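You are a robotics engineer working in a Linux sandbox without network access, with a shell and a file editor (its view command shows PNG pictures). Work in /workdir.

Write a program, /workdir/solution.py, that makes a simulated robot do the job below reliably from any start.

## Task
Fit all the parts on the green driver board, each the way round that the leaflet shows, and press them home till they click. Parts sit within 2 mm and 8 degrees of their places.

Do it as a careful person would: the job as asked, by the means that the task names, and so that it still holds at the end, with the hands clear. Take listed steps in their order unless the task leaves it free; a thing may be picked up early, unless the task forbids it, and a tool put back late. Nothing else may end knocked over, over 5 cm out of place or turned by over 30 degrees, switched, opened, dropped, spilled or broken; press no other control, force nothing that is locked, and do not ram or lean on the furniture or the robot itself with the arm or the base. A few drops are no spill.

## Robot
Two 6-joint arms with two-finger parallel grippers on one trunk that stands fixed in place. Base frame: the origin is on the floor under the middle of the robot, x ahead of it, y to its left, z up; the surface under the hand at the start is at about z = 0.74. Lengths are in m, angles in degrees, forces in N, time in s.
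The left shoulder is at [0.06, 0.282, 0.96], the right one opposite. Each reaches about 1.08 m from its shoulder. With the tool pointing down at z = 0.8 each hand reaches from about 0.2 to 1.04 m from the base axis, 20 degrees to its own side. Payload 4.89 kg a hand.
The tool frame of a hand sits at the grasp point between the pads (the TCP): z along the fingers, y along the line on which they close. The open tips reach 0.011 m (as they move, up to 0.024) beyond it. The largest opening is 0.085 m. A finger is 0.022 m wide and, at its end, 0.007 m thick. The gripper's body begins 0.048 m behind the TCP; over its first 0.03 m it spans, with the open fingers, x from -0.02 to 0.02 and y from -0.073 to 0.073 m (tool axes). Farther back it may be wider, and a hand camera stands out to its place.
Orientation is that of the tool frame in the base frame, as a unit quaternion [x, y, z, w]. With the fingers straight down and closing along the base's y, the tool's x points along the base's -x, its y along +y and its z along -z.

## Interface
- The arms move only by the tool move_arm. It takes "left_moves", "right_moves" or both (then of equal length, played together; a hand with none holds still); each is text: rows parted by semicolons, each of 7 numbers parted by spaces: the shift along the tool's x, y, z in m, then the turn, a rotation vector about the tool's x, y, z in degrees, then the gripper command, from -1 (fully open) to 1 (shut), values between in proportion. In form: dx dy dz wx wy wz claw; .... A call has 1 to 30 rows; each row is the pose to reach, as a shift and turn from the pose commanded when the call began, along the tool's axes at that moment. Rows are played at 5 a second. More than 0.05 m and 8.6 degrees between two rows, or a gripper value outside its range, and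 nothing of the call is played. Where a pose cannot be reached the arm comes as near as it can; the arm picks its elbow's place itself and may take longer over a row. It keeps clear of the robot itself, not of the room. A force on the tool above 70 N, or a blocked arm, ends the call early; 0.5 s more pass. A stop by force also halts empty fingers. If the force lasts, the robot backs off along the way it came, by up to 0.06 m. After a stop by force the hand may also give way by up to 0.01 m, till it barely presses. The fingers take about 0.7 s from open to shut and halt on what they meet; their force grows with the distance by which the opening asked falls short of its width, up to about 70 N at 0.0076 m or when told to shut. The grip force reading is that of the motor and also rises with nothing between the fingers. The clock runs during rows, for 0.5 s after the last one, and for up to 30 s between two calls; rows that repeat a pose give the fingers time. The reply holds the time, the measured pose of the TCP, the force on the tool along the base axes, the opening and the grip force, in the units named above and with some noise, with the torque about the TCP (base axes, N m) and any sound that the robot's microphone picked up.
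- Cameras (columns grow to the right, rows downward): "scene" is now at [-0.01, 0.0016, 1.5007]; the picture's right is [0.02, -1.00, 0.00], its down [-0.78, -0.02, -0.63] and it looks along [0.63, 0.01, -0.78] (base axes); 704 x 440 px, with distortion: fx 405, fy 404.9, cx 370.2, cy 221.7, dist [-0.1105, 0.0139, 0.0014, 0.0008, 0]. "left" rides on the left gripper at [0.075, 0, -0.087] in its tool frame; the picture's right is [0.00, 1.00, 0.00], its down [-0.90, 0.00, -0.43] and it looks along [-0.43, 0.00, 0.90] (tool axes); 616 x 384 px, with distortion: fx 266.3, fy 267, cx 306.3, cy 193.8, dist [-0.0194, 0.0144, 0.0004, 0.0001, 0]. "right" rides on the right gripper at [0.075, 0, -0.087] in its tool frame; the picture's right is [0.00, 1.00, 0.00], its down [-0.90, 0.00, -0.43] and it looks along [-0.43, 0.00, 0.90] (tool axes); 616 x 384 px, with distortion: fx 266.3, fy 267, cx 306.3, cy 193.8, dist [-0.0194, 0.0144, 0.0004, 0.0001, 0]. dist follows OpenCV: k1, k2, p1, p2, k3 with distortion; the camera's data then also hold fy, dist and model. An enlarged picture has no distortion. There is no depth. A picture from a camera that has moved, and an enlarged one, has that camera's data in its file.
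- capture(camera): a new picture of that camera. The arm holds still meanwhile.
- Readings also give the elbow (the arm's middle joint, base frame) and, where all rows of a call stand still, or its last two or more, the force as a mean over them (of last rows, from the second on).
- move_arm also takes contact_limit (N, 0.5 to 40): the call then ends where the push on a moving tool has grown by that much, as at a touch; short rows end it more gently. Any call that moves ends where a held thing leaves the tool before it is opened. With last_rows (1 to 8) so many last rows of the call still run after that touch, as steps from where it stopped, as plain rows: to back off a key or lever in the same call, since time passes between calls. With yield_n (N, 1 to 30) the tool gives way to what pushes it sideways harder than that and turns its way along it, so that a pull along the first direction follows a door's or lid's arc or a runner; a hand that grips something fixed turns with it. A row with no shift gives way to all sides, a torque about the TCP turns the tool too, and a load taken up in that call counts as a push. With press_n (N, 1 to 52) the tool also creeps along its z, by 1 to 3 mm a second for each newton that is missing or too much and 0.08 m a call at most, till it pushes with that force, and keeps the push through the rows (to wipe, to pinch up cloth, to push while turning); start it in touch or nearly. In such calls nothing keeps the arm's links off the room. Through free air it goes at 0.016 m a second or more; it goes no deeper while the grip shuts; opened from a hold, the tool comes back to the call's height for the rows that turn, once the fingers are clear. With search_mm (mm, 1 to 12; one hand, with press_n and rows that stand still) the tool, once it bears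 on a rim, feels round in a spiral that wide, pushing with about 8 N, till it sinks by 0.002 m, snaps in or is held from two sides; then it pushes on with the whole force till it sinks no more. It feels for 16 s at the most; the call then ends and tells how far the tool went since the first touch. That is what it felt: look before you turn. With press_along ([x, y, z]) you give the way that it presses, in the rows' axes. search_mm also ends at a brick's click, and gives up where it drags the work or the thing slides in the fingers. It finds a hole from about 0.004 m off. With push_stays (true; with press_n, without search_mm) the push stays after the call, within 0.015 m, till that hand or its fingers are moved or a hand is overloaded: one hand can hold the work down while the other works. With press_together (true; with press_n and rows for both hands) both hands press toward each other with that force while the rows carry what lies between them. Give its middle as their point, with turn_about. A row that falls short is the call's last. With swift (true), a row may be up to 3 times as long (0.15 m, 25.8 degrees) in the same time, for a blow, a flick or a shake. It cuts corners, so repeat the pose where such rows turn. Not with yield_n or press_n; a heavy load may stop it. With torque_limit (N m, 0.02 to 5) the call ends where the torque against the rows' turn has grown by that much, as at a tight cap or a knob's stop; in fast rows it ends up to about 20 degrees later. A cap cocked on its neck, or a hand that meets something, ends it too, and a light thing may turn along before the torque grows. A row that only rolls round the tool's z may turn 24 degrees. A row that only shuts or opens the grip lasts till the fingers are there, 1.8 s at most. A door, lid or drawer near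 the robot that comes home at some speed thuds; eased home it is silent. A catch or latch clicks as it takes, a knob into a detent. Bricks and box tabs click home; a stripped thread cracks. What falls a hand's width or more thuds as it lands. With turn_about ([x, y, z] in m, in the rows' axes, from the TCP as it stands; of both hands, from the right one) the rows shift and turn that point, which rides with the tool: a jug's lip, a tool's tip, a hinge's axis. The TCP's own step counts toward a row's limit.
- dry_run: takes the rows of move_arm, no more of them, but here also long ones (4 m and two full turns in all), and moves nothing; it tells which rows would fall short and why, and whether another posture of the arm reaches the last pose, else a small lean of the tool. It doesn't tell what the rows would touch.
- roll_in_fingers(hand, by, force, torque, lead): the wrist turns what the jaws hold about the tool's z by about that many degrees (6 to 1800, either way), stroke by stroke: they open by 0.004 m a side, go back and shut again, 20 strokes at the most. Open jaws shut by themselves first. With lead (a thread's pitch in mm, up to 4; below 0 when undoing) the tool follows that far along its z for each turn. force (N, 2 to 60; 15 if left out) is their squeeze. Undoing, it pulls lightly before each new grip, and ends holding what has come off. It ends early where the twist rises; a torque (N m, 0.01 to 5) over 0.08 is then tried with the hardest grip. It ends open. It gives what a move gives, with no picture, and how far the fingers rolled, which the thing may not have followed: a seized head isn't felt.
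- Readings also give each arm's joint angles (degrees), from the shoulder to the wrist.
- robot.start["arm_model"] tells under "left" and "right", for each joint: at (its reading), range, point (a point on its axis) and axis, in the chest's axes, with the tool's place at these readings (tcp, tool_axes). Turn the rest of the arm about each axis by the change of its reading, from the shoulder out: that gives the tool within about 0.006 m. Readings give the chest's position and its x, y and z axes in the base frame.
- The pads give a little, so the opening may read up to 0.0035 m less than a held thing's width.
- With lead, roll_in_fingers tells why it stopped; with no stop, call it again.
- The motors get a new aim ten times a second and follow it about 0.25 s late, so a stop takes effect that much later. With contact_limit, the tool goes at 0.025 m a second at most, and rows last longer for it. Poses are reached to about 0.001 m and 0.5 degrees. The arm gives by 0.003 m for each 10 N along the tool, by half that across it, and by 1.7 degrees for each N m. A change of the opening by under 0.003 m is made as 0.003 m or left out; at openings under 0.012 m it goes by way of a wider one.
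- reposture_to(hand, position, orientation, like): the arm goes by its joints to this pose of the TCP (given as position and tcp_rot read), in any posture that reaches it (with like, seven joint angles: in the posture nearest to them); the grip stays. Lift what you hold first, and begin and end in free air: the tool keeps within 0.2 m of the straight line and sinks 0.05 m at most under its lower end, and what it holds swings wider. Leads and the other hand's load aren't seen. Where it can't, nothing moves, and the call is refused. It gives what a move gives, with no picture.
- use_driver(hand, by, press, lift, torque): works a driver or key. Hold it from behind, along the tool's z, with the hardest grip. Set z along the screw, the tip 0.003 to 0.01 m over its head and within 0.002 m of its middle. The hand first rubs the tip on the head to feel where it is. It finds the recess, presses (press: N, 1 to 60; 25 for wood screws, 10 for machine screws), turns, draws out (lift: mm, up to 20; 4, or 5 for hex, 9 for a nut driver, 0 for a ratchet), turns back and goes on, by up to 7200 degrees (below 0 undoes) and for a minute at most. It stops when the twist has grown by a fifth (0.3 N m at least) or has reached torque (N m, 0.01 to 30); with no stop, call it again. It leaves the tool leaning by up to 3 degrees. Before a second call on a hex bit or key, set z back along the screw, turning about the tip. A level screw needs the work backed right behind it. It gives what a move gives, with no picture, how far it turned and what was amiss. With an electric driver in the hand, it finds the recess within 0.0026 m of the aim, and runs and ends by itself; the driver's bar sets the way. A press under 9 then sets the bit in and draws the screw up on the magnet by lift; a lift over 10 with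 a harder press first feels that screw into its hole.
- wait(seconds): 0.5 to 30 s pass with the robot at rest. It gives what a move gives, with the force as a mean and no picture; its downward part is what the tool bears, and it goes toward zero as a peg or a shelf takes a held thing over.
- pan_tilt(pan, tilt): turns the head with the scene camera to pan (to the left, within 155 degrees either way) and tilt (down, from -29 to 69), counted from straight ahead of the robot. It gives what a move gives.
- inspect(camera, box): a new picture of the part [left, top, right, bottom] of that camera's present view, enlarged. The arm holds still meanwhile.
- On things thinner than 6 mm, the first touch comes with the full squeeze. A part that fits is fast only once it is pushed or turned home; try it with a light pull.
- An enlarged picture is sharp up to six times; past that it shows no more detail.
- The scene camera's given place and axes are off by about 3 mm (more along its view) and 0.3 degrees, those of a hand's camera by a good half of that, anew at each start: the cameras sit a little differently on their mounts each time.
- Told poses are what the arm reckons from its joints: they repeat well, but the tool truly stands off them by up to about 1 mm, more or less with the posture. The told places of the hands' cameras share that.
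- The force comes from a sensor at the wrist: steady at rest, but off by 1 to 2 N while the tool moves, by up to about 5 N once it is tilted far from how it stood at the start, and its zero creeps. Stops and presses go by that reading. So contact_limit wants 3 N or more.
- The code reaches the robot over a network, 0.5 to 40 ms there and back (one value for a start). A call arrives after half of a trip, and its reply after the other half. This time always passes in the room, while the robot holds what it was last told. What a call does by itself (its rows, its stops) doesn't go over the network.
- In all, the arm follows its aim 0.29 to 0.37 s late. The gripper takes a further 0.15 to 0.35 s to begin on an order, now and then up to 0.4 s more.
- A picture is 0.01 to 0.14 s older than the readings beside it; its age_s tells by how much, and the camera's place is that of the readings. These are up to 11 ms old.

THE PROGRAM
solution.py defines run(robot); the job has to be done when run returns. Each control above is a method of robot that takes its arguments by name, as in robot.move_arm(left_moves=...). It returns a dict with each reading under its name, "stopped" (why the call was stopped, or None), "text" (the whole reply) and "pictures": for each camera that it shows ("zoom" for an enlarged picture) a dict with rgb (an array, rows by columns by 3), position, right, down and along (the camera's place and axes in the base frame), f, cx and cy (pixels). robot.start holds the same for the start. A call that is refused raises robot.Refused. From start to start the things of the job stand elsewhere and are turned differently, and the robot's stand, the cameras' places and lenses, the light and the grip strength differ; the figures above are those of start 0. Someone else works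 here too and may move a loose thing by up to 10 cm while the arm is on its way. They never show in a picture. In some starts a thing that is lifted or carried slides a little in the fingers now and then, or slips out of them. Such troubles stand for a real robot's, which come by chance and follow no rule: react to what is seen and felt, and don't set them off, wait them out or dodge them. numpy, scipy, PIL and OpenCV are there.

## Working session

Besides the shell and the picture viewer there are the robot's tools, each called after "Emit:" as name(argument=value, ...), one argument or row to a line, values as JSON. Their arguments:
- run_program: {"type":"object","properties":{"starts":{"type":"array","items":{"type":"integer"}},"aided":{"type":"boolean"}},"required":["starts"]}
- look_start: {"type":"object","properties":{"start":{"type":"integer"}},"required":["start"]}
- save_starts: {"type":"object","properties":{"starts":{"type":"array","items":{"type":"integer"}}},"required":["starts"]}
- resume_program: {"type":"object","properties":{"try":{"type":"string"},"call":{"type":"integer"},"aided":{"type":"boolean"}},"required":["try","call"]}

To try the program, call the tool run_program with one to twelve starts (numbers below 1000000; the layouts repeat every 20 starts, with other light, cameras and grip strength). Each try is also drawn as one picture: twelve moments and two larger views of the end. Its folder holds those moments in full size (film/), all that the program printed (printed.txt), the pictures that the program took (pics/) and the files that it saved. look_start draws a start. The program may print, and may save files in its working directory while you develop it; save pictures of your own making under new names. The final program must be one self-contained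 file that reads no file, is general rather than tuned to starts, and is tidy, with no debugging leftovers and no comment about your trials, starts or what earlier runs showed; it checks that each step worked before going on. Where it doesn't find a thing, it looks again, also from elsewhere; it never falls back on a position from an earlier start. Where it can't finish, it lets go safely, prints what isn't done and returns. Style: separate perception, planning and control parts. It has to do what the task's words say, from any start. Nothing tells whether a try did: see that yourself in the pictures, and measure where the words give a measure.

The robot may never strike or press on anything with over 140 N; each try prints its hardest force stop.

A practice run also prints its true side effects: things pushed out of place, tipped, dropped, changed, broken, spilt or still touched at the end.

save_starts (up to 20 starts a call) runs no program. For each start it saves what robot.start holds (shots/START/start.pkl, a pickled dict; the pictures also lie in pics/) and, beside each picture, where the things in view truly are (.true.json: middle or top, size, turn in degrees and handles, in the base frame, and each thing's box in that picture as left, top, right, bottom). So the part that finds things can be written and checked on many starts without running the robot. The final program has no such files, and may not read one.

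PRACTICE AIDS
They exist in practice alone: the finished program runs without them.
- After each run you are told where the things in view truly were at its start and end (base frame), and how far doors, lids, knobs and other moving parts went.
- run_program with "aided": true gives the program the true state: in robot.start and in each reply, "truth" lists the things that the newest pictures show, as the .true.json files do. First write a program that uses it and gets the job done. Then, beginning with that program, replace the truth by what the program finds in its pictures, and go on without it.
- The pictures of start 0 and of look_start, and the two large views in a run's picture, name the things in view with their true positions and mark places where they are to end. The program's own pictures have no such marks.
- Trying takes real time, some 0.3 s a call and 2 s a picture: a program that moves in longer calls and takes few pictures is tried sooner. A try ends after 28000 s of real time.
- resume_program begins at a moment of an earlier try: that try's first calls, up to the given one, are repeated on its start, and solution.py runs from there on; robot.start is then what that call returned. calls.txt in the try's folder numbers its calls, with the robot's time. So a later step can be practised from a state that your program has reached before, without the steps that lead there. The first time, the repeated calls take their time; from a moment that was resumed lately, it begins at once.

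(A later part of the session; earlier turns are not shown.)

```bash
cd /workdir; ls; wc -l src/*; cat dev/build.py; cat dev/lg.sh; cat dev/t26.py
```

```text
dev
pics
runs
shots
solution.py
src
src_v1
start0
tmp
   93 src/a_geometry.py
   72 src/b_shapes.py
  171 src/c_models.py
  364 src/d_vision.py
  263 src/e_scene.py
  415 src/f_planning.py
  101 src/g_control.py
  362 src/h_job.py
 1841 total
import glob,sys
parts=[open(f).read() for f in sorted(glob.glob('/workdir/src/[a-z]_*.py'))]
for f in sys.argv[1:]: parts.append('\n\n'+open(f).read())
if len(sys.argv)>1: parts.append('''
_run=run
def run(robot):
    try: _run(robot)
    except Exception:
        import traceback; print('CRASH',traceback.format_exc()); print('!! crash',traceback.format_exc()[-200:])
''')
open('/workdir/solution.py','w').write(''.join(parts))
#!/bin/bash
grep -v "reply {'stops so far': '[^']*'}$" $1/log.txt | sed -e "s/'stops so far': '[^']*'//; s/'stopped': None,\? \?//; s/stopped in row.*asked.*/TOUCH/; s/{}//; s/; the commanded pose.*//" | grep -v "reply {" | grep "^ *[0-9]" | cut -c1-${2:-170}
from util import *
import pickle,time
st=pickle.load(open('../shots/4/start.pkl','rb')); chains={side:Chain(st,side) for side in ('left','right')}
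board=shift(760,5,740)@turn(Z,-90)
def sim(kind,pose,seat):
    for i in range(6):
        t=time.process_time(); m=plan_move(chains,Terrain(board,[],[]),board,kind,pose,seat,())
        print(kind.name,np.round(apply(inverse(board)@pose,kind.shape.middle)),pose[2,:3].round(2),None if m is None else (m.side,m.seats,float(round(m.width,1)),m.exact,int(lean_of(pose@m.grip)),int(lean_of(m.target@m.grip)),float(round(m.cost,2))),round(time.process_time()-t,1))
        if m is None or m.seats: break
        pose=m.target
P=apply(board,[(-174,-190,0)])
sim(CONTROLLER,rests(CONTROLLER,unit((-0.07,0,-1)),P,[20])[0],SEATS[0])
for i in (4,1,5,8,12): sim(SEATS[i].kind,rests(SEATS[i].kind,-Z,P,[20])[0],SEATS[i])
sim(FUSE,rests(FUSE,unit((0.5,-0.86,0.07)),apply(board,[(-318,-9,0)]),[90])[0],SEATS[7])
sim(FUSE,rests(FUSE,unit((0.5,-0.86,0.07)),apply(board,[(-318,-9,0)]),[0])[0],SEATS[7])
print([plan_press(chains,Terrain(board,SEATS,[]),board,s,'left') is not None for s in SEATS])
```

```bash
cd /workdir; cat src/a_geometry.py src/b_shapes.py src/c_models.py
```

```text
"""Fit all the parts on the driver board, in the leaflet's order, and press each home.

Lengths are in mm and angles in degrees; only the Arm class talks metres to the robot.
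A pose is a 4 x 4 matrix.  The board's frame has x to the right and y away as the leaflet
shows it, and z up from the table.  A part's frame is parallel to it when the part is fitted,
with z = 0 at the tips of its pins.
"""
import itertools
from dataclasses import dataclass, replace
from functools import cache, cached_property

import cv2
import numpy as np
from scipy.linalg import block_diag
from scipy.spatial.transform import Rotation

cv2.setNumThreads(1)


# ======================================================================================
# Geometry
# ======================================================================================

X, Y, Z = np.eye(3)


def turn(axis, degrees):
    """Pose that turns about an axis through the origin."""
    pose = np.eye(4)
    pose[:3, :3] = cv2.Rodrigues(unit(axis) * np.radians(degrees))[0]
    return pose


def shift(*offset):
    pose = np.eye(4)
    pose[:3, 3] = np.hstack(offset)
    return pose


def frame(x_axis, y_axis, z_axis, origin=(0, 0, 0)):
    pose = np.eye(4)
    pose[:3] = np.column_stack([x_axis, y_axis, z_axis, origin])
    return pose


def inverse(pose):
    back = np.eye(4)
    back[:3, :3] = pose[:3, :3].T
    back[:3, 3] = -pose[:3, :3].T @ pose[:3, 3]
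    return back


def apply(pose, points):
    return np.asarray(points, float) @ pose[:3, :3].T + pose[:3, 3]


def unit(vector):
    vector = np.asarray(vector, float)
    return vector / max(np.linalg.norm(vector), 1e-12)


def angle_between(a, b):
    return float(np.degrees(np.arccos(np.clip(unit(a) @ unit(b), -1, 1))))


def turn_between(a, b):
    """Rotation vector that takes pose a to pose b, in a's axes."""
    return Rotation.from_matrix(a[:3, :3].T @ b[:3, :3]).as_rotvec(degrees=True)


def align(a, b):
    """The smallest turn that takes direction a to direction b."""
    axis = np.cross(a, b)
    if np.linalg.norm(axis) < 1e-9:
        axis = np.cross(a, X if abs(unit(a)[0]) < 0.9 else Y)
    return turn(axis, angle_between(a, b))


def about(point, pose):
    """The same turn, made about a point."""
    return shift(point) @ pose @ shift(-np.asarray(point, float))


def blend(a, b, share):
    """The pose that share of the way from a to b."""
    vector = turn_between(a, b)
    pose = a @ turn(vector, np.linalg.norm(vector) * share)
    pose[:3, 3] = a[:3, 3] + (b[:3, 3] - a[:3, 3]) * share
    return pose


def ramp(value, low, high):
    return np.clip((value - low) / (high - low), 0, 1)


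# ======================================================================================
# Shapes: the parts, the board and the fingers as unions of convex solids
# ======================================================================================

PALE, DARK, BLUE, RED, GREEN, ORANGE, YELLOW, LACQUER = range(8)
CORNERS = np.array(list(itertools.product((-0.5, 0.5), repeat=3)))


@dataclass
class Solid:
    points: np.ndarray
    colour: int
    rounding: float = 0.0

    @property
    def bounds(self):
        return np.array([self.points.min(0) - self.rounding, self.points.max(0) + self.rounding])

    @property
    def corners(self):
        low, high = self.bounds
        return (low + high) / 2 + CORNERS * (high - low)


def block(colour, x, y, width, depth, bottom, top, rounding=0.0):
    size = np.array([width, depth, top - bottom]) - 2 * rounding
    return Solid(CORNERS * size + (x, y, (bottom + top) / 2), colour, rounding)


def disc(colour, x, y, diameter, bottom, top, rounding=0.0):
    angles = np.linspace(0, 2 * np.pi, 20, endpoint=False)
    radius = diameter / 2 - rounding
    return Solid(np.array([(x + radius * np.cos(a), y + radius * np.sin(a), z)
                           for z in (bottom + rounding, top - rounding) for a in angles]), colour, rounding)


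def header(x, y, count, along):
    """A row of pins under its black strip."""
    pins = [np.array([x, y, 0]) + along * 2.54 * (i - (count - 1) / 2) for i in range(count)]
    width, depth, _ = 2.5 + along * (2.54 * count - 2.5)
    return [block(DARK, x, y, width, depth, 6, 8.5)] + [block(YELLOW, *p[:2], 0.64, 0.64, 0, 6) for p in pins]


class Shape:
    """Solids that move together."""

    def __init__(self, solids):
        self.solids = solids
        self.points = np.vstack([s.points for s in solids])
        self.starts = np.cumsum([0] + [len(s.points) for s in solids])
        self.boxes = np.array([s.bounds for s in solids])
        self.colours = np.array([s.colour for s in solids])
        self.roundings = np.array([s.rounding for s in solids])
        self.slender = np.sort(self.boxes[:, 1] - self.boxes[:, 0])[:, 1] < 1.2
        self.low, self.high = self.boxes[:, 0].min(0), self.boxes[:, 1].max(0)
        self.middle = (self.low + self.high) / 2
        self.radius = np.linalg.norm(self.high - self.low) / 2
        self.corners = np.vstack([s.corners for s in solids])
        # Two solids are drawn in the order that the plane between them gives.
        gaps = self.boxes[None, :, 0] - self.boxes[:, None, 1]
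        apart = np.maximum(gaps, gaps.transpose(1, 0, 2))
        self.split_axis = np.where(apart[..., 2] > -0.01, 2, apart.argmax(2))
        first, second = np.indices(self.split_axis.shape)
        self.split_below = gaps[first, second, self.split_axis] > gaps[second, first, self.split_axis]
        self.split_at = np.where(self.split_below, self.boxes[first, 1, self.split_axis],
                                 self.boxes[second, 1, self.split_axis])

    def undersides(self, pose):
        """Its points at a pose, each lowered by its solid's rounding."""
        return apply(pose, self.points) - np.outer(np.repeat(self.roundings, np.diff(self.starts)), Z)


@dataclass
class Hold:
    """A pair of opposite faces that the fingers can close on."""
    heading: float      # direction of closing, from the part's x axis
    width: float
    half_length: float  # the faces' extent across the direction of closing ...
    bottom: float       # ... and along the part's z
    top: float
    middle: tuple = (0, 0)
    lowest: float = -99  # the pads must stay above this z


@dataclass(eq=False)
class Kind:
    """A sort of part."""
    name: str
    colour: int
    solids: list
    holds: list
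    sides: tuple             # the part's axes that can point up while it lies on a side
    ways_round: int = 1      # how many turns about z leave it the same
    spare_lean: tuple = (0,)  # leans from which it settles upright; empty if it cannot stand
    seat_height: float = 30
    entry: float = 6         # how far over its seat it meets its socket
    crown: tuple = None      # the point to press it by, if that is not the middle of its top

    def __post_init__(self):
        self.shape = Shape(self.solids)
        self.crown = self.crown or (0, 0, self.shape.high[2])
        self.symmetries = [turn(Z, 360 * i / self.ways_round) for i in range(self.ways_round)]


def plug(name, colour, ways):
    width = 5 * ways
    places = 5 * (np.arange(ways) - (ways - 1) / 2)
    tongue = np.array([(sx * (width / 2 - 0.9 - inset), sy * (3.05 - inset), z) for sx in (-1, 1) for sy in (-1, 1)
                       for inset, z in ((0.9, 0), (0, 0.9), (0, 6))])
    solids = [block(colour, 0, 0, width, 12, 6, 18.8, 0.5), Solid(tongue, colour),
              *[block(DARK, x, 6.02, 3.3, 0.04, 9, 14.4) for x in places],
              *[disc(PALE, x, -1.5, 3.55, 18.8, 19.05) for x in places]]
    return Kind(name, colour, solids, [Hold(0, width, 6, 6, 18.8), Hold(90, 12, width / 2, 6, 18.8)], (X, -X, Y, -Y))


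CONTROLLER = Kind(
    "controller", BLUE,
    [block(BLUE, -2, 0, 45, 18, 8.5, 10.1, 0.2), *header(0, 7.6, 14, X), *header(0, -7.6, 14, X),
     block(PALE, -20.4, 0, 8.1, 7.6, 10.1, 14.1, 0.5), block(PALE, -10.3, 0, 3.3, 3.3, 10.1, 11),
     block(DARK, -1, 0, 8, 8, 10.1, 11.1), block(PALE, 11.4, 0, 4.5, 4.5, 10.1, 12)],
    [Hold(90, 18, 11, 7, 10.1), Hold(0, 45, 9, 8.5, 10.1, (-2, 0))], (Y + 0.12 * Z, -Y + 0.12 * Z), crown=(-2, 0, 11.1))
DRIVER = Kind(
    "driver", RED,
    [block(RED, 0, 0, 16, 20.6, 8.5, 10.1, 0.2), *header(6.35, 0, 8, Y), *header(-6.35, 0, 8, Y),
     block(PALE, 0, 3, 8.8, 12, 10.1, 21.9), disc(YELLOW, 0, -7.1, 4.7, 10.1, 12.1, 0.3)],
    [Hold(0, 8.8, 6, 11, 21.9, (0, 3), 11.6), Hold(90, 20.6, 8, 6, 10.1), Hold(0, 16, 10, 8.5, 10.1)],
    (X - 0.29 * Z, -X - 0.29 * Z), spare_lean=(0, 6, 12), crown=(0, 3, 21.9))
DISPLAY = Kind(
    "display", BLUE,
    [block(BLUE, 0, 0, 27.9, 27.9, 8.5, 10.1, 0.2), *header(0, 12, 7, X), *header(10.45, -12, 2, X),
     *header(-10.45, -12, 2, X), block(DARK, 0, -1, 26.6, 16.8, 10.1, 12.1),
     block(ORANGE, 0, -11.7, 12, 4.6, 10.1, 10.4)],
    [Hold(0, 27.9, 11, 7.5, 10.1), Hold(90, 27.9, 11, 7.5, 10.1)], (Y + 0.18 * Z,))
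RELAY = Kind(
    "relay", BLUE, [block(BLUE, 0, 0, 15.6, 19, 8.5, 24, 0.5), *header(5.8, 0, 6, Y), *header(-5.8, 0, 6, Y)],
    [Hold(0, 15.6, 9.5, 8.5, 24), Hold(90, 19, 7.8, 8.5, 24)], (X, Y), ways_round=2)
FUSE = Kind(
    "fuse", YELLOW,
    [block(YELLOW, 0, 0, 18.2, 4.1, 6, 16.5, 0.4), block(YELLOW, 0, 0, 18.8, 5, 16.5, 18.5, 0.4),
     block(PALE, 4.6, 0, 5.2, 0.8, 0, 6), block(PALE, -4.6, 0, 5.2, 0.8, 0, 6)],
    [Hold(0, 18.5, 2.2, 9, 18.5), Hold(90, 5, 9, 12, 18.5)], (Y + 0.05 * Z,), ways_round=2, spare_lean=())
GREEN_PLUG = plug("green plug", GREEN, 3)
ORANGE_PLUG = plug("orange plug", ORANGE, 2)
KNOB = Kind(
    "knob", DARK,
    [disc(DARK, 0, 0, 17.1, 0, 11.6, 0.2), disc(PALE, 0, 0, 12.6, 15, 15.3),
     Solid(np.vstack([disc(DARK, 0, 0, 16.4, 11.6, 12).points, disc(DARK, 0, 0, 14.9, 14.6, 15).points]), DARK)],
    [Hold(heading, 17, 3, 1, 11.6) for heading in (0, 45, 90, 135)], (Y,), ways_round=24, seat_height=37,
    entry=8.3)
KINDS = (CONTROLLER, DRIVER, DISPLAY, RELAY, FUSE, GREEN_PLUG, ORANGE_PLUG, KNOB)


@dataclass(eq=False)
class Seat:
    """A place on the board and the kind of part that belongs there."""
    label: str
    kind: Kind
    x: float
    y: float

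    @property
    def pose(self):
        return shift(self.x, self.y, self.kind.seat_height)


# The leaflet's steps, in its order.
SEATS = (Seat("CONTROLLER", CONTROLLER, -66, -42),
         Seat("BASE", DRIVER, 8, 8), Seat("SHOULDER", DRIVER, 48, 8), Seat("ELBOW", DRIVER, 88, 8),
         Seat("DISPLAY", DISPLAY, 2, -42), Seat("RELAYS, far", RELAY, -40, 48), Seat("RELAYS, near", RELAY, -40, 8),
         Seat("FUSE", FUSE, -86, 8),
         Seat("BASE", GREEN_PLUG, 8, 52), Seat("SHOULDER", GREEN_PLUG, 48, 52), Seat("ELBOW", GREEN_PLUG, 88, 52),
         Seat("6 V IN", ORANGE_PLUG, -86, 52), Seat("SPEED", KNOB, 52, -42), Seat("TRIM", KNOB, 90, -42))

TABLE_HEIGHT = 740
MAT_TOP, PRINT_TOP, SOCKET_TOP = 8, 28, 36


def socket_solids(seat):
    """What stands on the board to take a part."""
    kind, x, y = seat.kind, seat.x, seat.y
    if kind is KNOB:
        return [block(BLUE, x, y, 12, 12, PRINT_TOP, SOCKET_TOP, 0.3), disc(PALE, x, y, 5.95, SOCKET_TOP, 43.8),
                disc(PALE, x, y, 4.5, 43.8, 45.3)]
    single = {FUSE: (DARK, 18.8, 5.9), GREEN_PLUG: (GREEN, 17.8, 10.6), ORANGE_PLUG: (ORANGE, 12.8, 10.6)}
    if kind in single:
        return [block(single[kind][0], x, y, *single[kind][1:], PRINT_TOP, SOCKET_TOP)]
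    strips = [solid.bounds for solid in kind.solids if solid.colour == DARK and solid.bounds[0, 2] == 6]
    marks = [disc(YELLOW, x, y - 14.5, 4.3, PRINT_TOP, PRINT_TOP + 0.05)] if kind is DRIVER else []
    return marks + [block(DARK, *((low + high) / 2)[:2] + (x, y), *(high - low)[:2] + 2.3, PRINT_TOP, SOCKET_TOP)
                    for low, high in strips]


BOARD_SOLIDS = [block(LACQUER, 0, 0, 220, 140, PRINT_TOP - 1.6, PRINT_TOP),
                *[solid for seat in SEATS for solid in socket_solids(seat)],
                *[disc(DARK, x, 27, 6, PRINT_TOP, 35) for x in (28, 68)],
                *[disc(PALE, x, 27, 5, 35, 35.1) for x in (28, 68)],
                *[disc(PALE, x, y, 4.1, PRINT_TOP, 29.5) for x in (-105, 105) for y in (-65, 65)]]
BASE_PLATE = block(DARK, 0, 0, 240, 160, MAT_TOP, 14)
MAT = block(PALE, 0, 0, 620, 320, 0, MAT_TOP)
STANDS = [block(DARK, x, y, width, depth, MAT_TOP, 15) for x, y, width, depth in (
    (160, 55, 24, 16.6), (210, 55, 24, 16.6), (260, 55, 24, 16.6), (-200, 55, 19, 16.6), (-272, -15, 12, 25.2))]
# Room that is left to whatever stands beside and behind the mat, and to the wall on the right.
WALL = 665
KEEP_OUT = [block(PALE, -500, 5, 302, 310, 0, 84), block(PALE, -520, 5, 270, 280, 0, 135),
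            block(PALE, 490, 5, 316, 260, 0, 48), block(PALE, WALL + 150, 0, 300, 1500, 0, 1000),
            *[block(PALE, 0, y + 100, 600 if y < 300 else 1400, 200, 0, (y - 160) * 1.37) for y in range(170, 370, 10)]]


def board_shape(fitted, around=()):
    """The board with the parts that are on it."""
    parts = [Solid(apply(seat.pose, solid.points), solid.colour, solid.rounding) for seat in fitted
             for solid in seat.kind.solids if solid.bounds[1, 2] + seat.kind.seat_height > SOCKET_TOP + 0.1]
    return Shape([*BOARD_SOLIDS, *parts, *around])


def tip_reach(gap):
    """How far the fingertips stand beyond the TCP at an opening."""
    return float(np.interp(gap, (0, 9, 17, 25, 34, 42.5, 53, 64, 75, 85),
                           (24.2, 24.5, 24.4, 24, 23.1, 22.2, 20.3, 17.8, 14.6, 11)))


def pad_solids(gap):
    """The two finger pads as the camera sees them, in the tool's frame."""
    tip = tip_reach(gap)
    outline = [(6.1 + 4.75 * np.cos(a), tip - 4.75 + 4.75 * np.sin(a)) for a in np.linspace(0, np.pi / 2, 5)]
    return [Solid(np.array([(sx * x, side * (gap / 2 + y), z) for x, z in outline + [(10.85, tip - 30)]
                            for sx in (-1, 1) for y in (-0.2, 6.35)]), DARK) for side in (-1, 1)]


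def finger_solids(gap):
    """Boxes round both pads, the plates behind them and the links that carry them."""
    tip, inner = tip_reach(gap), gap / 2
    spans = ((11, 0, 6.6, 38, 0), (8, 6.6, 13, 40, 7), (14, 0, 25, 62, 38))
    return [block(DARK, 0, side * (inner + (near + far) / 2), 2 * half, far - near, tip - back, tip - front)
            for half, near, far, back, front in spans for side in (-1, 1)]


# Knuckles, body, flange, side box and camera.
HAND_SOLIDS = [block(DARK, 0, 0, 36, 110, -60, -34), block(DARK, 0, 0, 40, 146, -92, -52),
               block(DARK, 0, 0, 76, 84, -200, -100), block(DARK, -43, 0, 26, 40, -124, -83),
               block(DARK, 69, 0, 62, 34, -130, -85)]
```

```bash
cd /workdir; cat src/f_planning.py
```

```text
# ======================================================================================
# Planning
# ======================================================================================

class Chain:
    """An arm's geometry: a turret, two links in an upright plane and an offset wrist."""

    def __init__(self, start, side):
        model = start["arm_model"][side]
        points = np.array(model["point"]) * 1000 + np.array(start["chest position"]) * 1000
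        axes = np.array(model["axis"])
        tcp = np.array(model["tcp"]) * 1000 + np.array(start["chest position"]) * 1000

        def across(a, b):
            return np.linalg.norm(np.cross(points[b] - points[a], axes[1]))

        self.base = points[0]
        self.outward = np.sign(self.base[1])
        self.upper_arm, self.forearm = across(1, 3), across(3, 4)
        self.offset = (points[6] - points[0]) @ axes[1]
        self.tool_length = (points[5] - tcp) @ -np.array(model["tool_axes"][2])
        self.wrist_link = abs((points[6] - points[5]) @ axes[5])
        self.roll_limit = model["range"][6][1] - 6

    def wrist(self, places, directions):
        """For tools at places, pointing in directions: the wrist, the plane's normal and the wrist link's way."""
        wrist = places - self.tool_length * directions
        flat = wrist[..., :2] - self.base[:2]
        distance = np.maximum(np.linalg.norm(flat, axis=-1), abs(self.offset) + 1)
        heading = np.arctan2(flat[..., 1], flat[..., 0]) - np.arcsin(self.offset / distance)
        normal = np.stack([-np.sin(heading), np.cos(heading), 0 * heading], axis=-1)
        link = np.cross(directions, normal)
        return wrist, normal, link / np.linalg.norm(link, axis=-1, keepdims=True)

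    def roll(self, poses):
        _, _, link = self.wrist(poses[..., :3, 3], poses[..., :3, 2])
        return np.degrees(np.arctan2((poses[..., :3, 1] * link).sum(-1), -(poses[..., :3, 0] * link).sum(-1)))

    def tool(self, place, direction, roll):
        _, _, link = self.wrist(place, direction)
        return frame(-link, np.cross(link, direction), direction, place) @ turn(Z, roll)

    def survey(self, poses):
        """For each tool pose: how much reach is left (negative if out of bounds), and the wrist's joints."""
        wrist, normal, link = self.wrist(poses[:, :3, 3], poses[:, :3, 2])
        joint = wrist - self.wrist_link * link
        forearm_end = joint - self.offset * normal
        stretch = np.linalg.norm(forearm_end - self.base, axis=1)
        spare = np.minimum(self.upper_arm + self.forearm - 8 - stretch, stretch - 230)
        allowed = (np.abs(self.roll(poses)) < self.roll_limit) & (np.abs((poses[:, :3, 2] * normal).sum(1)) < 0.93)
        allowed &= (np.minimum(wrist[:, 1] * self.outward, poses[:, 1, 3] * self.outward) > -280) & (wrist[:, 0] > 260)
        return np.where(allowed, spare, -1), np.stack([wrist, joint, forearm_end], axis=1)


def surface_points(solid, spacing):
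    low, high = solid.bounds
    grid = np.array(np.meshgrid(*[np.linspace(a, b, int(np.ceil((b - a) / spacing)) + 1) for a, b in zip(low, high)]))
    grid = grid.reshape(3, -1).T
    return grid[(np.isclose(grid, low) | np.isclose(grid, high)).any(1)]


TIGHT, SNUG, ROOMY, WIDE, ARM = range(5)
SIDE_MARGINS = (1.2, 3.5, 6, 12, 62)
TOP_MARGINS = np.array([0.4, 0.4, 2, 3, 62])


@cache
def hand_points(gap):
    """Points on the hand, and for each the margin that it needs."""
    pads, plates, links = np.array(finger_solids(gap)).reshape(3, 2)
    groups = ((pads, 3, TIGHT), (plates, 5, SNUG), (links, 8, ROOMY), (HAND_SOLIDS, 16, WIDE))
    points = [(surface_points(solid, spacing), margin) for solids, spacing, margin in groups for solid in solids]
    return np.vstack([p for p, _ in points]), np.hstack([np.full(len(p), margin) for p, margin in points])


class Terrain:
    """Height maps of all that stands on the table, each widened by a margin."""
    CORNER, SIZE = np.array([0, -900]), np.array([1400, 1800])

    def __init__(self, board, fitted, things):
        outlines = [apply(board, solid.corners) for solid in board_shape(fitted, [BASE_PLATE, MAT, *STANDS, *KEEP_OUT]).solids]
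        for thing in things:
            if thing.kind:
                outlines += [apply(thing.pose, solid.corners) for solid in thing.kind.solids]
            else:
                outlines.append(np.vstack([thing.outline + (x, y, 15) for x in (-3, 3) for y in (-3, 3)]))
        self.table = board[2, 3]
        self.maps = np.full((len(SIDE_MARGINS), *self.SIZE), self.table, np.float32)
        for points in sorted(outlines, key=lambda points: points[:, 2].max()):
            hull = cv2.convexHull(np.round((points[:, :2] - self.CORNER)[:, ::-1] * 8).astype(np.int32))
            for heights, margin in zip(self.maps, SIDE_MARGINS):
                cv2.fillConvexPoly(heights, hull, points[:, 2].max(), shift=3)
                cv2.polylines(heights, [hull], True, points[:, 2].max(), round(2 * margin - 0.5), shift=3)

    def height(self, points, margins):
        cells = np.clip(np.rint(points[..., :2] - self.CORNER).astype(np.int32), 0, self.SIZE - 1)
        return self.maps[margins, cells[..., 0], cells[..., 1]]

    def room(self, points, margins):
        """For each set of points, the least height that any has to spare."""
        return (points[..., 2] - self.height(points, margins) - TOP_MARGINS[margins]).min(-1)


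def placed(poses, points):
    """The points as each of the poses puts them."""
    return points @ poses[:, :3, :3].transpose(0, 2, 1) + poses[:, None, :3, 3]


def pose_costs(chain, terrain, poses, gap):
    """What speaks against each tool pose; infinite where it is out of reach or touches something."""
    spare, joints = chain.survey(poses)
    costs = np.where((spare > 0) & (terrain.room(joints, ARM) > 0), ramp(spare, 40, 0), np.inf)
    live = np.flatnonzero(costs < np.inf)
    points, margins = hand_points(round(gap))
    for first in range(0, len(live), 200):
        chosen = live[first:first + 200]
        world = placed(poses[chosen], points)
        fingers, body = margins <= SNUG, margins > SNUG
        room = terrain.room(world[:, body], margins[body])
        touches = (terrain.room(world[:, fingers], margins[fingers]) < 0) | (room < 0)
        cramped = terrain.room(world[:, fingers], margins[fingers] + 1) < -1.7
        costs[chosen] += np.where(touches, np.inf, 0.6 * cramped + 0.6 * ramp(room, 15, 0))
    return costs


FINGER_PLAY = 6   # how much wider than a part the fingers open for it
PROUD = 2         # the fingers need room at a seat only till the part is this near home
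LEAST_BITE = 3    # the pads ride over a face that they overlap by less


def overlap(a, b, axes):
    """For each set of points in a, how far it has to move along any of the axes to be clear of the points b."""
    a, b = a @ axes.T, b @ axes.T
    return np.minimum(a.max(1) - b.min(0), b.max(0) - a.min(1)).min(1)


@dataclass
class Grips:
    """Tool poses, in a part's frame, that close on it at one width, with their costs."""
    width: float
    poses: np.ndarray
    costs: np.ndarray
    exact: bool = True  # the pads meet flat faces, so that the part keeps its pose in them


@cache
def grips_of(kind):
    """All grips on a kind's holds."""
    grips = []
    pad = np.array([(x, 0, z) for x in (-11, 11) for z in (-38, 0)])
    offsets = np.array([(x, 0, z) for x in range(-10, 11, 2) for z in np.append(np.arange(0.5, 7, 0.5), range(7, 17))])
    for hold in kind.holds:
        height = hold.top - hold.bottom
        face = np.array([(x * hold.half_length, 0, z * height / 2) for x in np.linspace(-1, 1, 9) for z in np.linspace(-1, 1, 7)])
        area = 2 * hold.half_length * height
        tip = tip_reach(hold.width)
        centre = shift(*hold.middle, hold.bottom + height / 2) @ turn(Z, hold.heading) @ frame(Y, X, -Z)
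        poses, costs = [], []
        for lean in range(-175, 181, 5):
            swing = turn(Y, lean)
            points = apply(inverse(swing), 0.87 * face) - offsets[:, None]
            touching = np.hypot(np.maximum(np.abs(points[..., 0]) - 7, 0), np.maximum(points[..., 2] + 4, 0)) < 4
            cover = touching.mean(1) * area / min(area, 120)
            lever = np.linalg.norm(touching @ face, axis=1) / np.maximum(touching.sum(1), 1)
            bite = overlap(apply(swing, pad + offsets[:, None]), face, np.array([X, Z, swing[:3, 0], swing[:3, 2]]))
            tools = centre @ swing @ np.array([shift(offset - tip * Z) for offset in offsets])
            keep = (cover > 0.25) & (bite > LEAST_BITE) & (placed(tools, pad + tip * Z)[..., 2].min(1) > hold.lowest)
            cost = 3 * ramp(cover, 1, 0) ** 2 + 2 * ramp(bite, 6, 2) ** 2 + 0.09 * lever
            cost += 0.03 * np.abs(offsets[:, 0]) + 0.02 * offsets[:, 2] + 0.3 * (hold is not kind.holds[0])
            poses += [tools[keep], tools[keep] @ turn(Z, 180)]
            costs += [cost[keep]] * 2
        grips.append(Grips(hold.width, np.vstack(poses), np.hstack(costs)))
    return grips


def pinches_of(kind, pose):
    """Grips from above that close on a lying part at any heading.  They only serve to move it into the open."""
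    points = apply(pose, kind.shape.points)
    low, high = points[:, 2].min(), points[:, 2].max()
    pinches = []
    for heading in range(0, 180, 15):
        level = shift(apply(pose, kind.shape.middle)[:2], 0) @ turn(Z, heading)
        span = apply(inverse(level), points)[:, 1]
        width = np.ptp(span) + 1
        tools, costs = [], []
        for height, along, lean in itertools.product(np.arange(low + 0.6, high - LEAST_BITE), (-5, 0, 5), (-25, 0, 25)):
            lowest = level @ shift(along, span.min() + width / 2, height) @ turn(Y, 180 + lean)
            tools += [lowest @ shift(7 * np.sign(lean), 0, -tip_reach(width) - 4 * np.sin(np.radians(abs(lean))))
                      @ turn(Z, flip) for flip in (0, 180)]
            costs += [2 * ramp(high - height, 7, 2) ** 2 + ramp(height, low, high) + abs(along) / 10 + width / 20] * 2
        if tools:
            pinches.append(Grips(width, inverse(pose) @ np.array(tools), np.array(costs), exact=False))
    return pinches


@cache
def tip_points(gap):
    """A few points on the fingertips, for a first sifting of grips."""
    tip = tip_reach(gap)
    return np.array([(x, side * (gap / 2 + y), tip - z) for side in (-1, 1) for y in (0, 6.6)
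                     for x, z in ((-11, 0), (-4, 0), (4, 0), (11, 0), (-11, 7), (11, 7), (-11, 14), (11, 14))])


def lean_of(tools):
    return np.degrees(np.arccos(np.clip(-tools[..., 2, 2], -1, 1)))


def tips_clear(terrain, tools, width):
    """Which tool poses are not too flat and have room for the fingertips, open or shut."""
    clear = lean_of(tools) < 66
    for gap in (round(width), round(width) + FINGER_PLAY):
        clear[clear] = terrain.room(placed(tools[clear], tip_points(gap)), TIGHT) > 0
    return clear


@dataclass
class Move:
    """Take a part with one arm and bring it to a target pose."""
    side: str
    width: float
    exact: bool
    grip: np.ndarray
    target: np.ndarray
    cost: float
    seats: bool = False


def best_move(chains, terrain, pose, all_grips, goals, shunned, max_lean=66):
    """The cheapest way to bring a part to one of the goals, or None.  Grips like the shunned moves' cost more.

    Each goal is (cost, target poses); its targets differ only in ways that leave the fingertips
    the same room, so the first of them stands for all in sifting the grips.
    """
    best = None
    for grips in all_grips:
        gap = grips.width + FINGER_PLAY
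        takeable = tips_clear(terrain, pose @ grips.poses, grips.width)
        poses, grip_costs = grips.poses[takeable], grips.costs[takeable].copy()
        for move in shunned:
            grip_costs += 0.5 * (move.width == grips.width) + (np.abs(poses - move.grip)[:, :3, :3].max((1, 2)) < 0.2)
        for goal_cost, targets in (goal for goal in goals if len(goal[1])):
            tools = targets[0] @ poses
            chosen = np.flatnonzero(tips_clear(terrain, tools, grips.width) & (lean_of(tools) <= max_lean))
            costs = goal_cost + grip_costs[chosen] + sum((lean_of(end @ poses[chosen]) / 70) ** 2 for end in (pose, targets[0]))
            _, ways = np.unique(np.round(poses[chosen, :3, :3].reshape(-1, 9), 2), axis=0, return_inverse=True)
            few = [i for way in np.unique(ways) for i in sorted(np.flatnonzero(ways == way), key=costs.__getitem__)[:4]]
            chosen, costs = poses[chosen[few]], costs[few]
            for side, chain in chains.items():
                totals = costs + pose_costs(chain, terrain, pose @ chosen, gap)
                totals += 0.4 * ramp(-chain.outward * pose[1, 3], -100, 300)
                for i in np.argsort(totals)[:16]:
                    if totals[i] >= (best.cost if best else np.inf):
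                        break
                    tools = targets @ chosen[i]
                    effort = np.linalg.norm(targets[:, :2, 3] - pose[:2, 3], axis=1) / 1000
                    effort += np.abs(chain.roll(tools) - chain.roll(pose @ chosen[i])) / 1000
                    ends = totals[i] + effort + pose_costs(chain, terrain, tools, gap)
                    if ends.min() < (best.cost if best else np.inf):
                        best = Move(side, grips.width, grips.exact, chosen[i], targets[ends.argmin()], ends.min())
    return best


def free_places(board, terrain, rows=(-215, -265), height=0):
    """Places with nothing near them; unless told otherwise, on the bare table before the mat."""
    places = apply(board, [(x, y, height) for y in rows for x in range(-280, 281, 70)])
    places = places[places[:, 0] > 370]
    ring = np.array([(r * np.cos(a), r * np.sin(a), 0) for r in (0, 20, 38) for a in np.arange(12) * np.pi / 6])
    return places[terrain.height(places[:, None] + ring, WIDE).max(1) < terrain.table + height + 1]


def rests(kind, up, places, headings=range(0, 360, 30)):
    """Poses in which a part rests on each of the places with one of its directions up."""
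    attitudes = [turn(Z, heading) @ align(up, Z) for heading in headings]
    lowest = kind.shape.undersides(attitudes[0])[:, 2].min()
    return np.reshape([shift(place[:2] - apply(attitude, kind.shape.middle)[:2], place[2] - lowest) @ attitude
                       for place in places for attitude in attitudes], (-1, 4, 4))


def side_ups(kind):
    """The directions that can be up while a part lies on a side."""
    ups = [apply(same, unit(side)) for side in kind.sides for same in kind.symmetries[:1 if kind is KNOB else None]]
    return np.unique(np.round(ups, 3), axis=0)


def overhanging_rests(kind, up, board, terrain):
    """Poses in which a part lies on the mat with the end of its x axis out over the front edge."""
    places = free_places(board, terrain, [MAT.bounds[0, 1] + kind.shape.high[0] - kind.shape.middle[0] - 9.5], MAT_TOP)
    (x, y), (to_x, to_y) = align(up, Z)[:2, 0], -board[:2, 1]
    return rests(kind, up, places, [np.degrees(np.arctan2(to_y, to_x) - np.arctan2(y, x))])


def plan_move(chains, terrain, board, kind, pose, seat, shunned):
    """The next move that brings a part nearer to its seat, or None.

    A part goes straight to its seat if it can.  Else it is stood up on the table, or laid on a side from
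    which it can be stood up.  Else it is moved to where the fingers can get at it: a part on its back
    to the mat's edge, any other into the open.
    """
    places, up = free_places(board, terrain), pose[2, :3]
    ways_round = kind.symmetries[::3 if kind is KNOB else 1]
    seated = [(0, (board @ shift(PROUD * Z) @ seat.pose @ same)[None]) for same in ways_round]
    standing = [(lean / 12, rests(kind, apply(turn(Y, tilt), Z), places))
                for lean in kind.spare_lean for tilt in {lean, -lean}]

    def advance(start, shun):
        move = best_move(chains, terrain, start, grips_of(kind), seated, shun, 2 if kind.spare_lean else 55)
        if move:
            return replace(move, seats=True)
        return best_move(chains, terrain, start, grips_of(kind), standing, shun)

    def lay(start, shun):
        lying = [(0, rests(kind, side, places)) for side in side_ups(kind)]
        for _ in range(6):
            move = best_move(chains, terrain, start, grips_of(kind), lying, shun)
            if move is None or advance(move.target, ()):
                return move
            lying = [(0, poses[np.abs(poses - move.target)[:, :3, :3].max((1, 2)) > 0.1]) for _, poses in lying]
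        return None

    def expose():
        overhanging = [(0, overhanging_rests(kind, up, board, terrain))] if up[2] < -0.8 else []
        move = best_move(chains, terrain, pose, grips_of(kind), overhanging, shunned)
        if move and lay(move.target, ()):
            return replace(move, exact=False)
        return best_move(chains, terrain, pose, pinches_of(kind, pose), [(0, rests(kind, up, places))], shunned)

    return advance(pose, shunned) or lay(pose, shunned) or expose()


def plan_put_down(chains, terrain, board, kind, move, tool, held):
    """A move that puts a held part on the table as it is, or None."""
    pose = tool @ held
    grips = [Grips(move.width, inverse(held)[None], np.zeros(1), exact=False)]
    goals = [(0, rests(kind, pose[2, :3], free_places(board, terrain)))]
    return best_move({move.side: chains[move.side]}, terrain, pose, grips, goals, ())


def plan_press(chains, terrain, board, seat, side):
    """An arm, that side's if it can, and the pose of its shut fingertips on a part that is home; or None."""
    crown = board @ seat.pose @ shift(seat.kind.crown)
    tools = np.array([crown @ turn(Z, heading) @ frame(-X, Y, -Z) @ shift(0, 0, -tip_reach(0)) for heading in range(0, 360, 90)])
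    options = [(cost + abs(chain.roll(tool)) / 500 + 2 * (name != side), name, tool) for name, chain in chains.items()
               for cost, tool in zip(pose_costs(chain, terrain, shift(0.7 * Z) @ tools, 0), tools)]
    cost, side, tool = min(options, key=lambda option: option[0])
    return (side, tool) if cost < np.inf else None


def sits_in(board, seat, pose):
    """Whether a part is in the mouth of its socket, so that a push from above should take it home."""
    offset = inverse(board @ seat.pose) @ pose
    askew = min(np.linalg.norm(turn_between(same, offset)) for same in seat.kind.symmetries)
    return np.linalg.norm(offset[:2, 3]) < 2.5 and offset[2, 3] < seat.kind.entry + 1.5 and askew < 12


def way_out(tool):
    """The steepest direction in which the pads slide along what they are round."""
    return unit(Z - tool[2, 1] * tool[:3, 1])


PART_HEIGHT = 29  # a part that has been put down unseen stands no higher over the table
VIEWING_GAP = 50


def straight(start, end, step=45, swing=8):
    """Poses along the straight way between two poses."""
    count = max(np.linalg.norm(end[:3, 3] - start[:3, 3]) / step, np.linalg.norm(turn_between(start, end)) / swing)
    count = max(1, int(np.ceil(count)))
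    return [blend(start, end, (i + 1) / count) for i in range(count)]


def route(chain, terrain, start, end, gap, load=None):
    """Poses that lead from one tool pose to another, as low as the terrain allows."""
    shares = np.linspace(0, 1, 61)[:, None]
    places = start[:3, 3] + shares * (end[:3, 3] - start[:3, 3])
    directions = start[:3, 2] + shares * (end[:3, 2] - start[:3, 2])
    rolls = chain.roll(start) + shares[:, 0] * (chain.roll(end) - chain.roll(start))
    poses = np.array([chain.tool(place, unit(way), roll) for place, way, roll in zip(places, directions, rolls)])
    points, _ = hand_points(round(gap))
    points = points[::3] if load is None else np.vstack([points[::3], load])
    world = placed(poses, points)
    room = np.min([terrain.room(world, WIDE), terrain.room(chain.survey(poses)[1], ARM),
                   world[..., 2].min(1) - terrain.table - PART_HEIGHT], axis=0)
    needed = poses[:, 2, 3] + 6 - room
    poses[:, 2, 3] = np.maximum(poses[:, 2, 3], needed.max())
    rows = straight(start, poses[0]) if poses[0, 2, 3] > start[2, 3] + 1 else []
    rows += rows[-1:]
    last = poses[0]
    for pose, following in zip(poses[1:], poses[2:]):
        if np.linalg.norm(following[:3, 3] - last[:3, 3]) > 46 or np.linalg.norm(turn_between(last, following)) > 8.3:
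            rows += straight(last, pose, 48, 8.4)
            last = pose
    rows += straight(last, poses[-1], 48, 8.4)
    if poses[-1, 2, 3] > end[2, 3] + 1:
        rows += [poses[-1]] + straight(poses[-1], end)
    return rows + [end]


def viewpoints(chains, mounts, terrain, point):
    """An arm and two tool poses, a quarter turn apart, from which its camera has a clear view of a point."""
    options = []
    for side, chain in chains.items():
        for height in (75, 110, 160):
            tools = np.array([shift(point + height * Z) @ turn(Z, heading) @ frame(-X, Y, -Z) @ shift(10, 0, 0)
                              for heading in range(0, 360, 15)])
            cameras = (tools @ mounts[side])[:, :3, 3]
            sight = point + 4 * Z + (cameras - point)[:, None] * np.linspace(0.1, 0.9, 20)[:, None]
            costs = pose_costs(chain, terrain, tools, VIEWING_GAP) + 2 * (terrain.room(sight, ROOMY) < 0)
            rolls = chain.roll(tools)
            costs += np.abs(rolls) / 400 + height / 100 + 0.4 * ramp(-chain.outward * point[1], -100, 300)
            options += [(costs[i] + costs[i - 6], side, tools[i], tools[i - 6]) for i in range(24)
                        if abs(rolls[i] - rolls[i - 6]) < 180]
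    cost, side, *tools = min(options, key=lambda option: option[0])
    return (side, tools) if cost < np.inf else None
```

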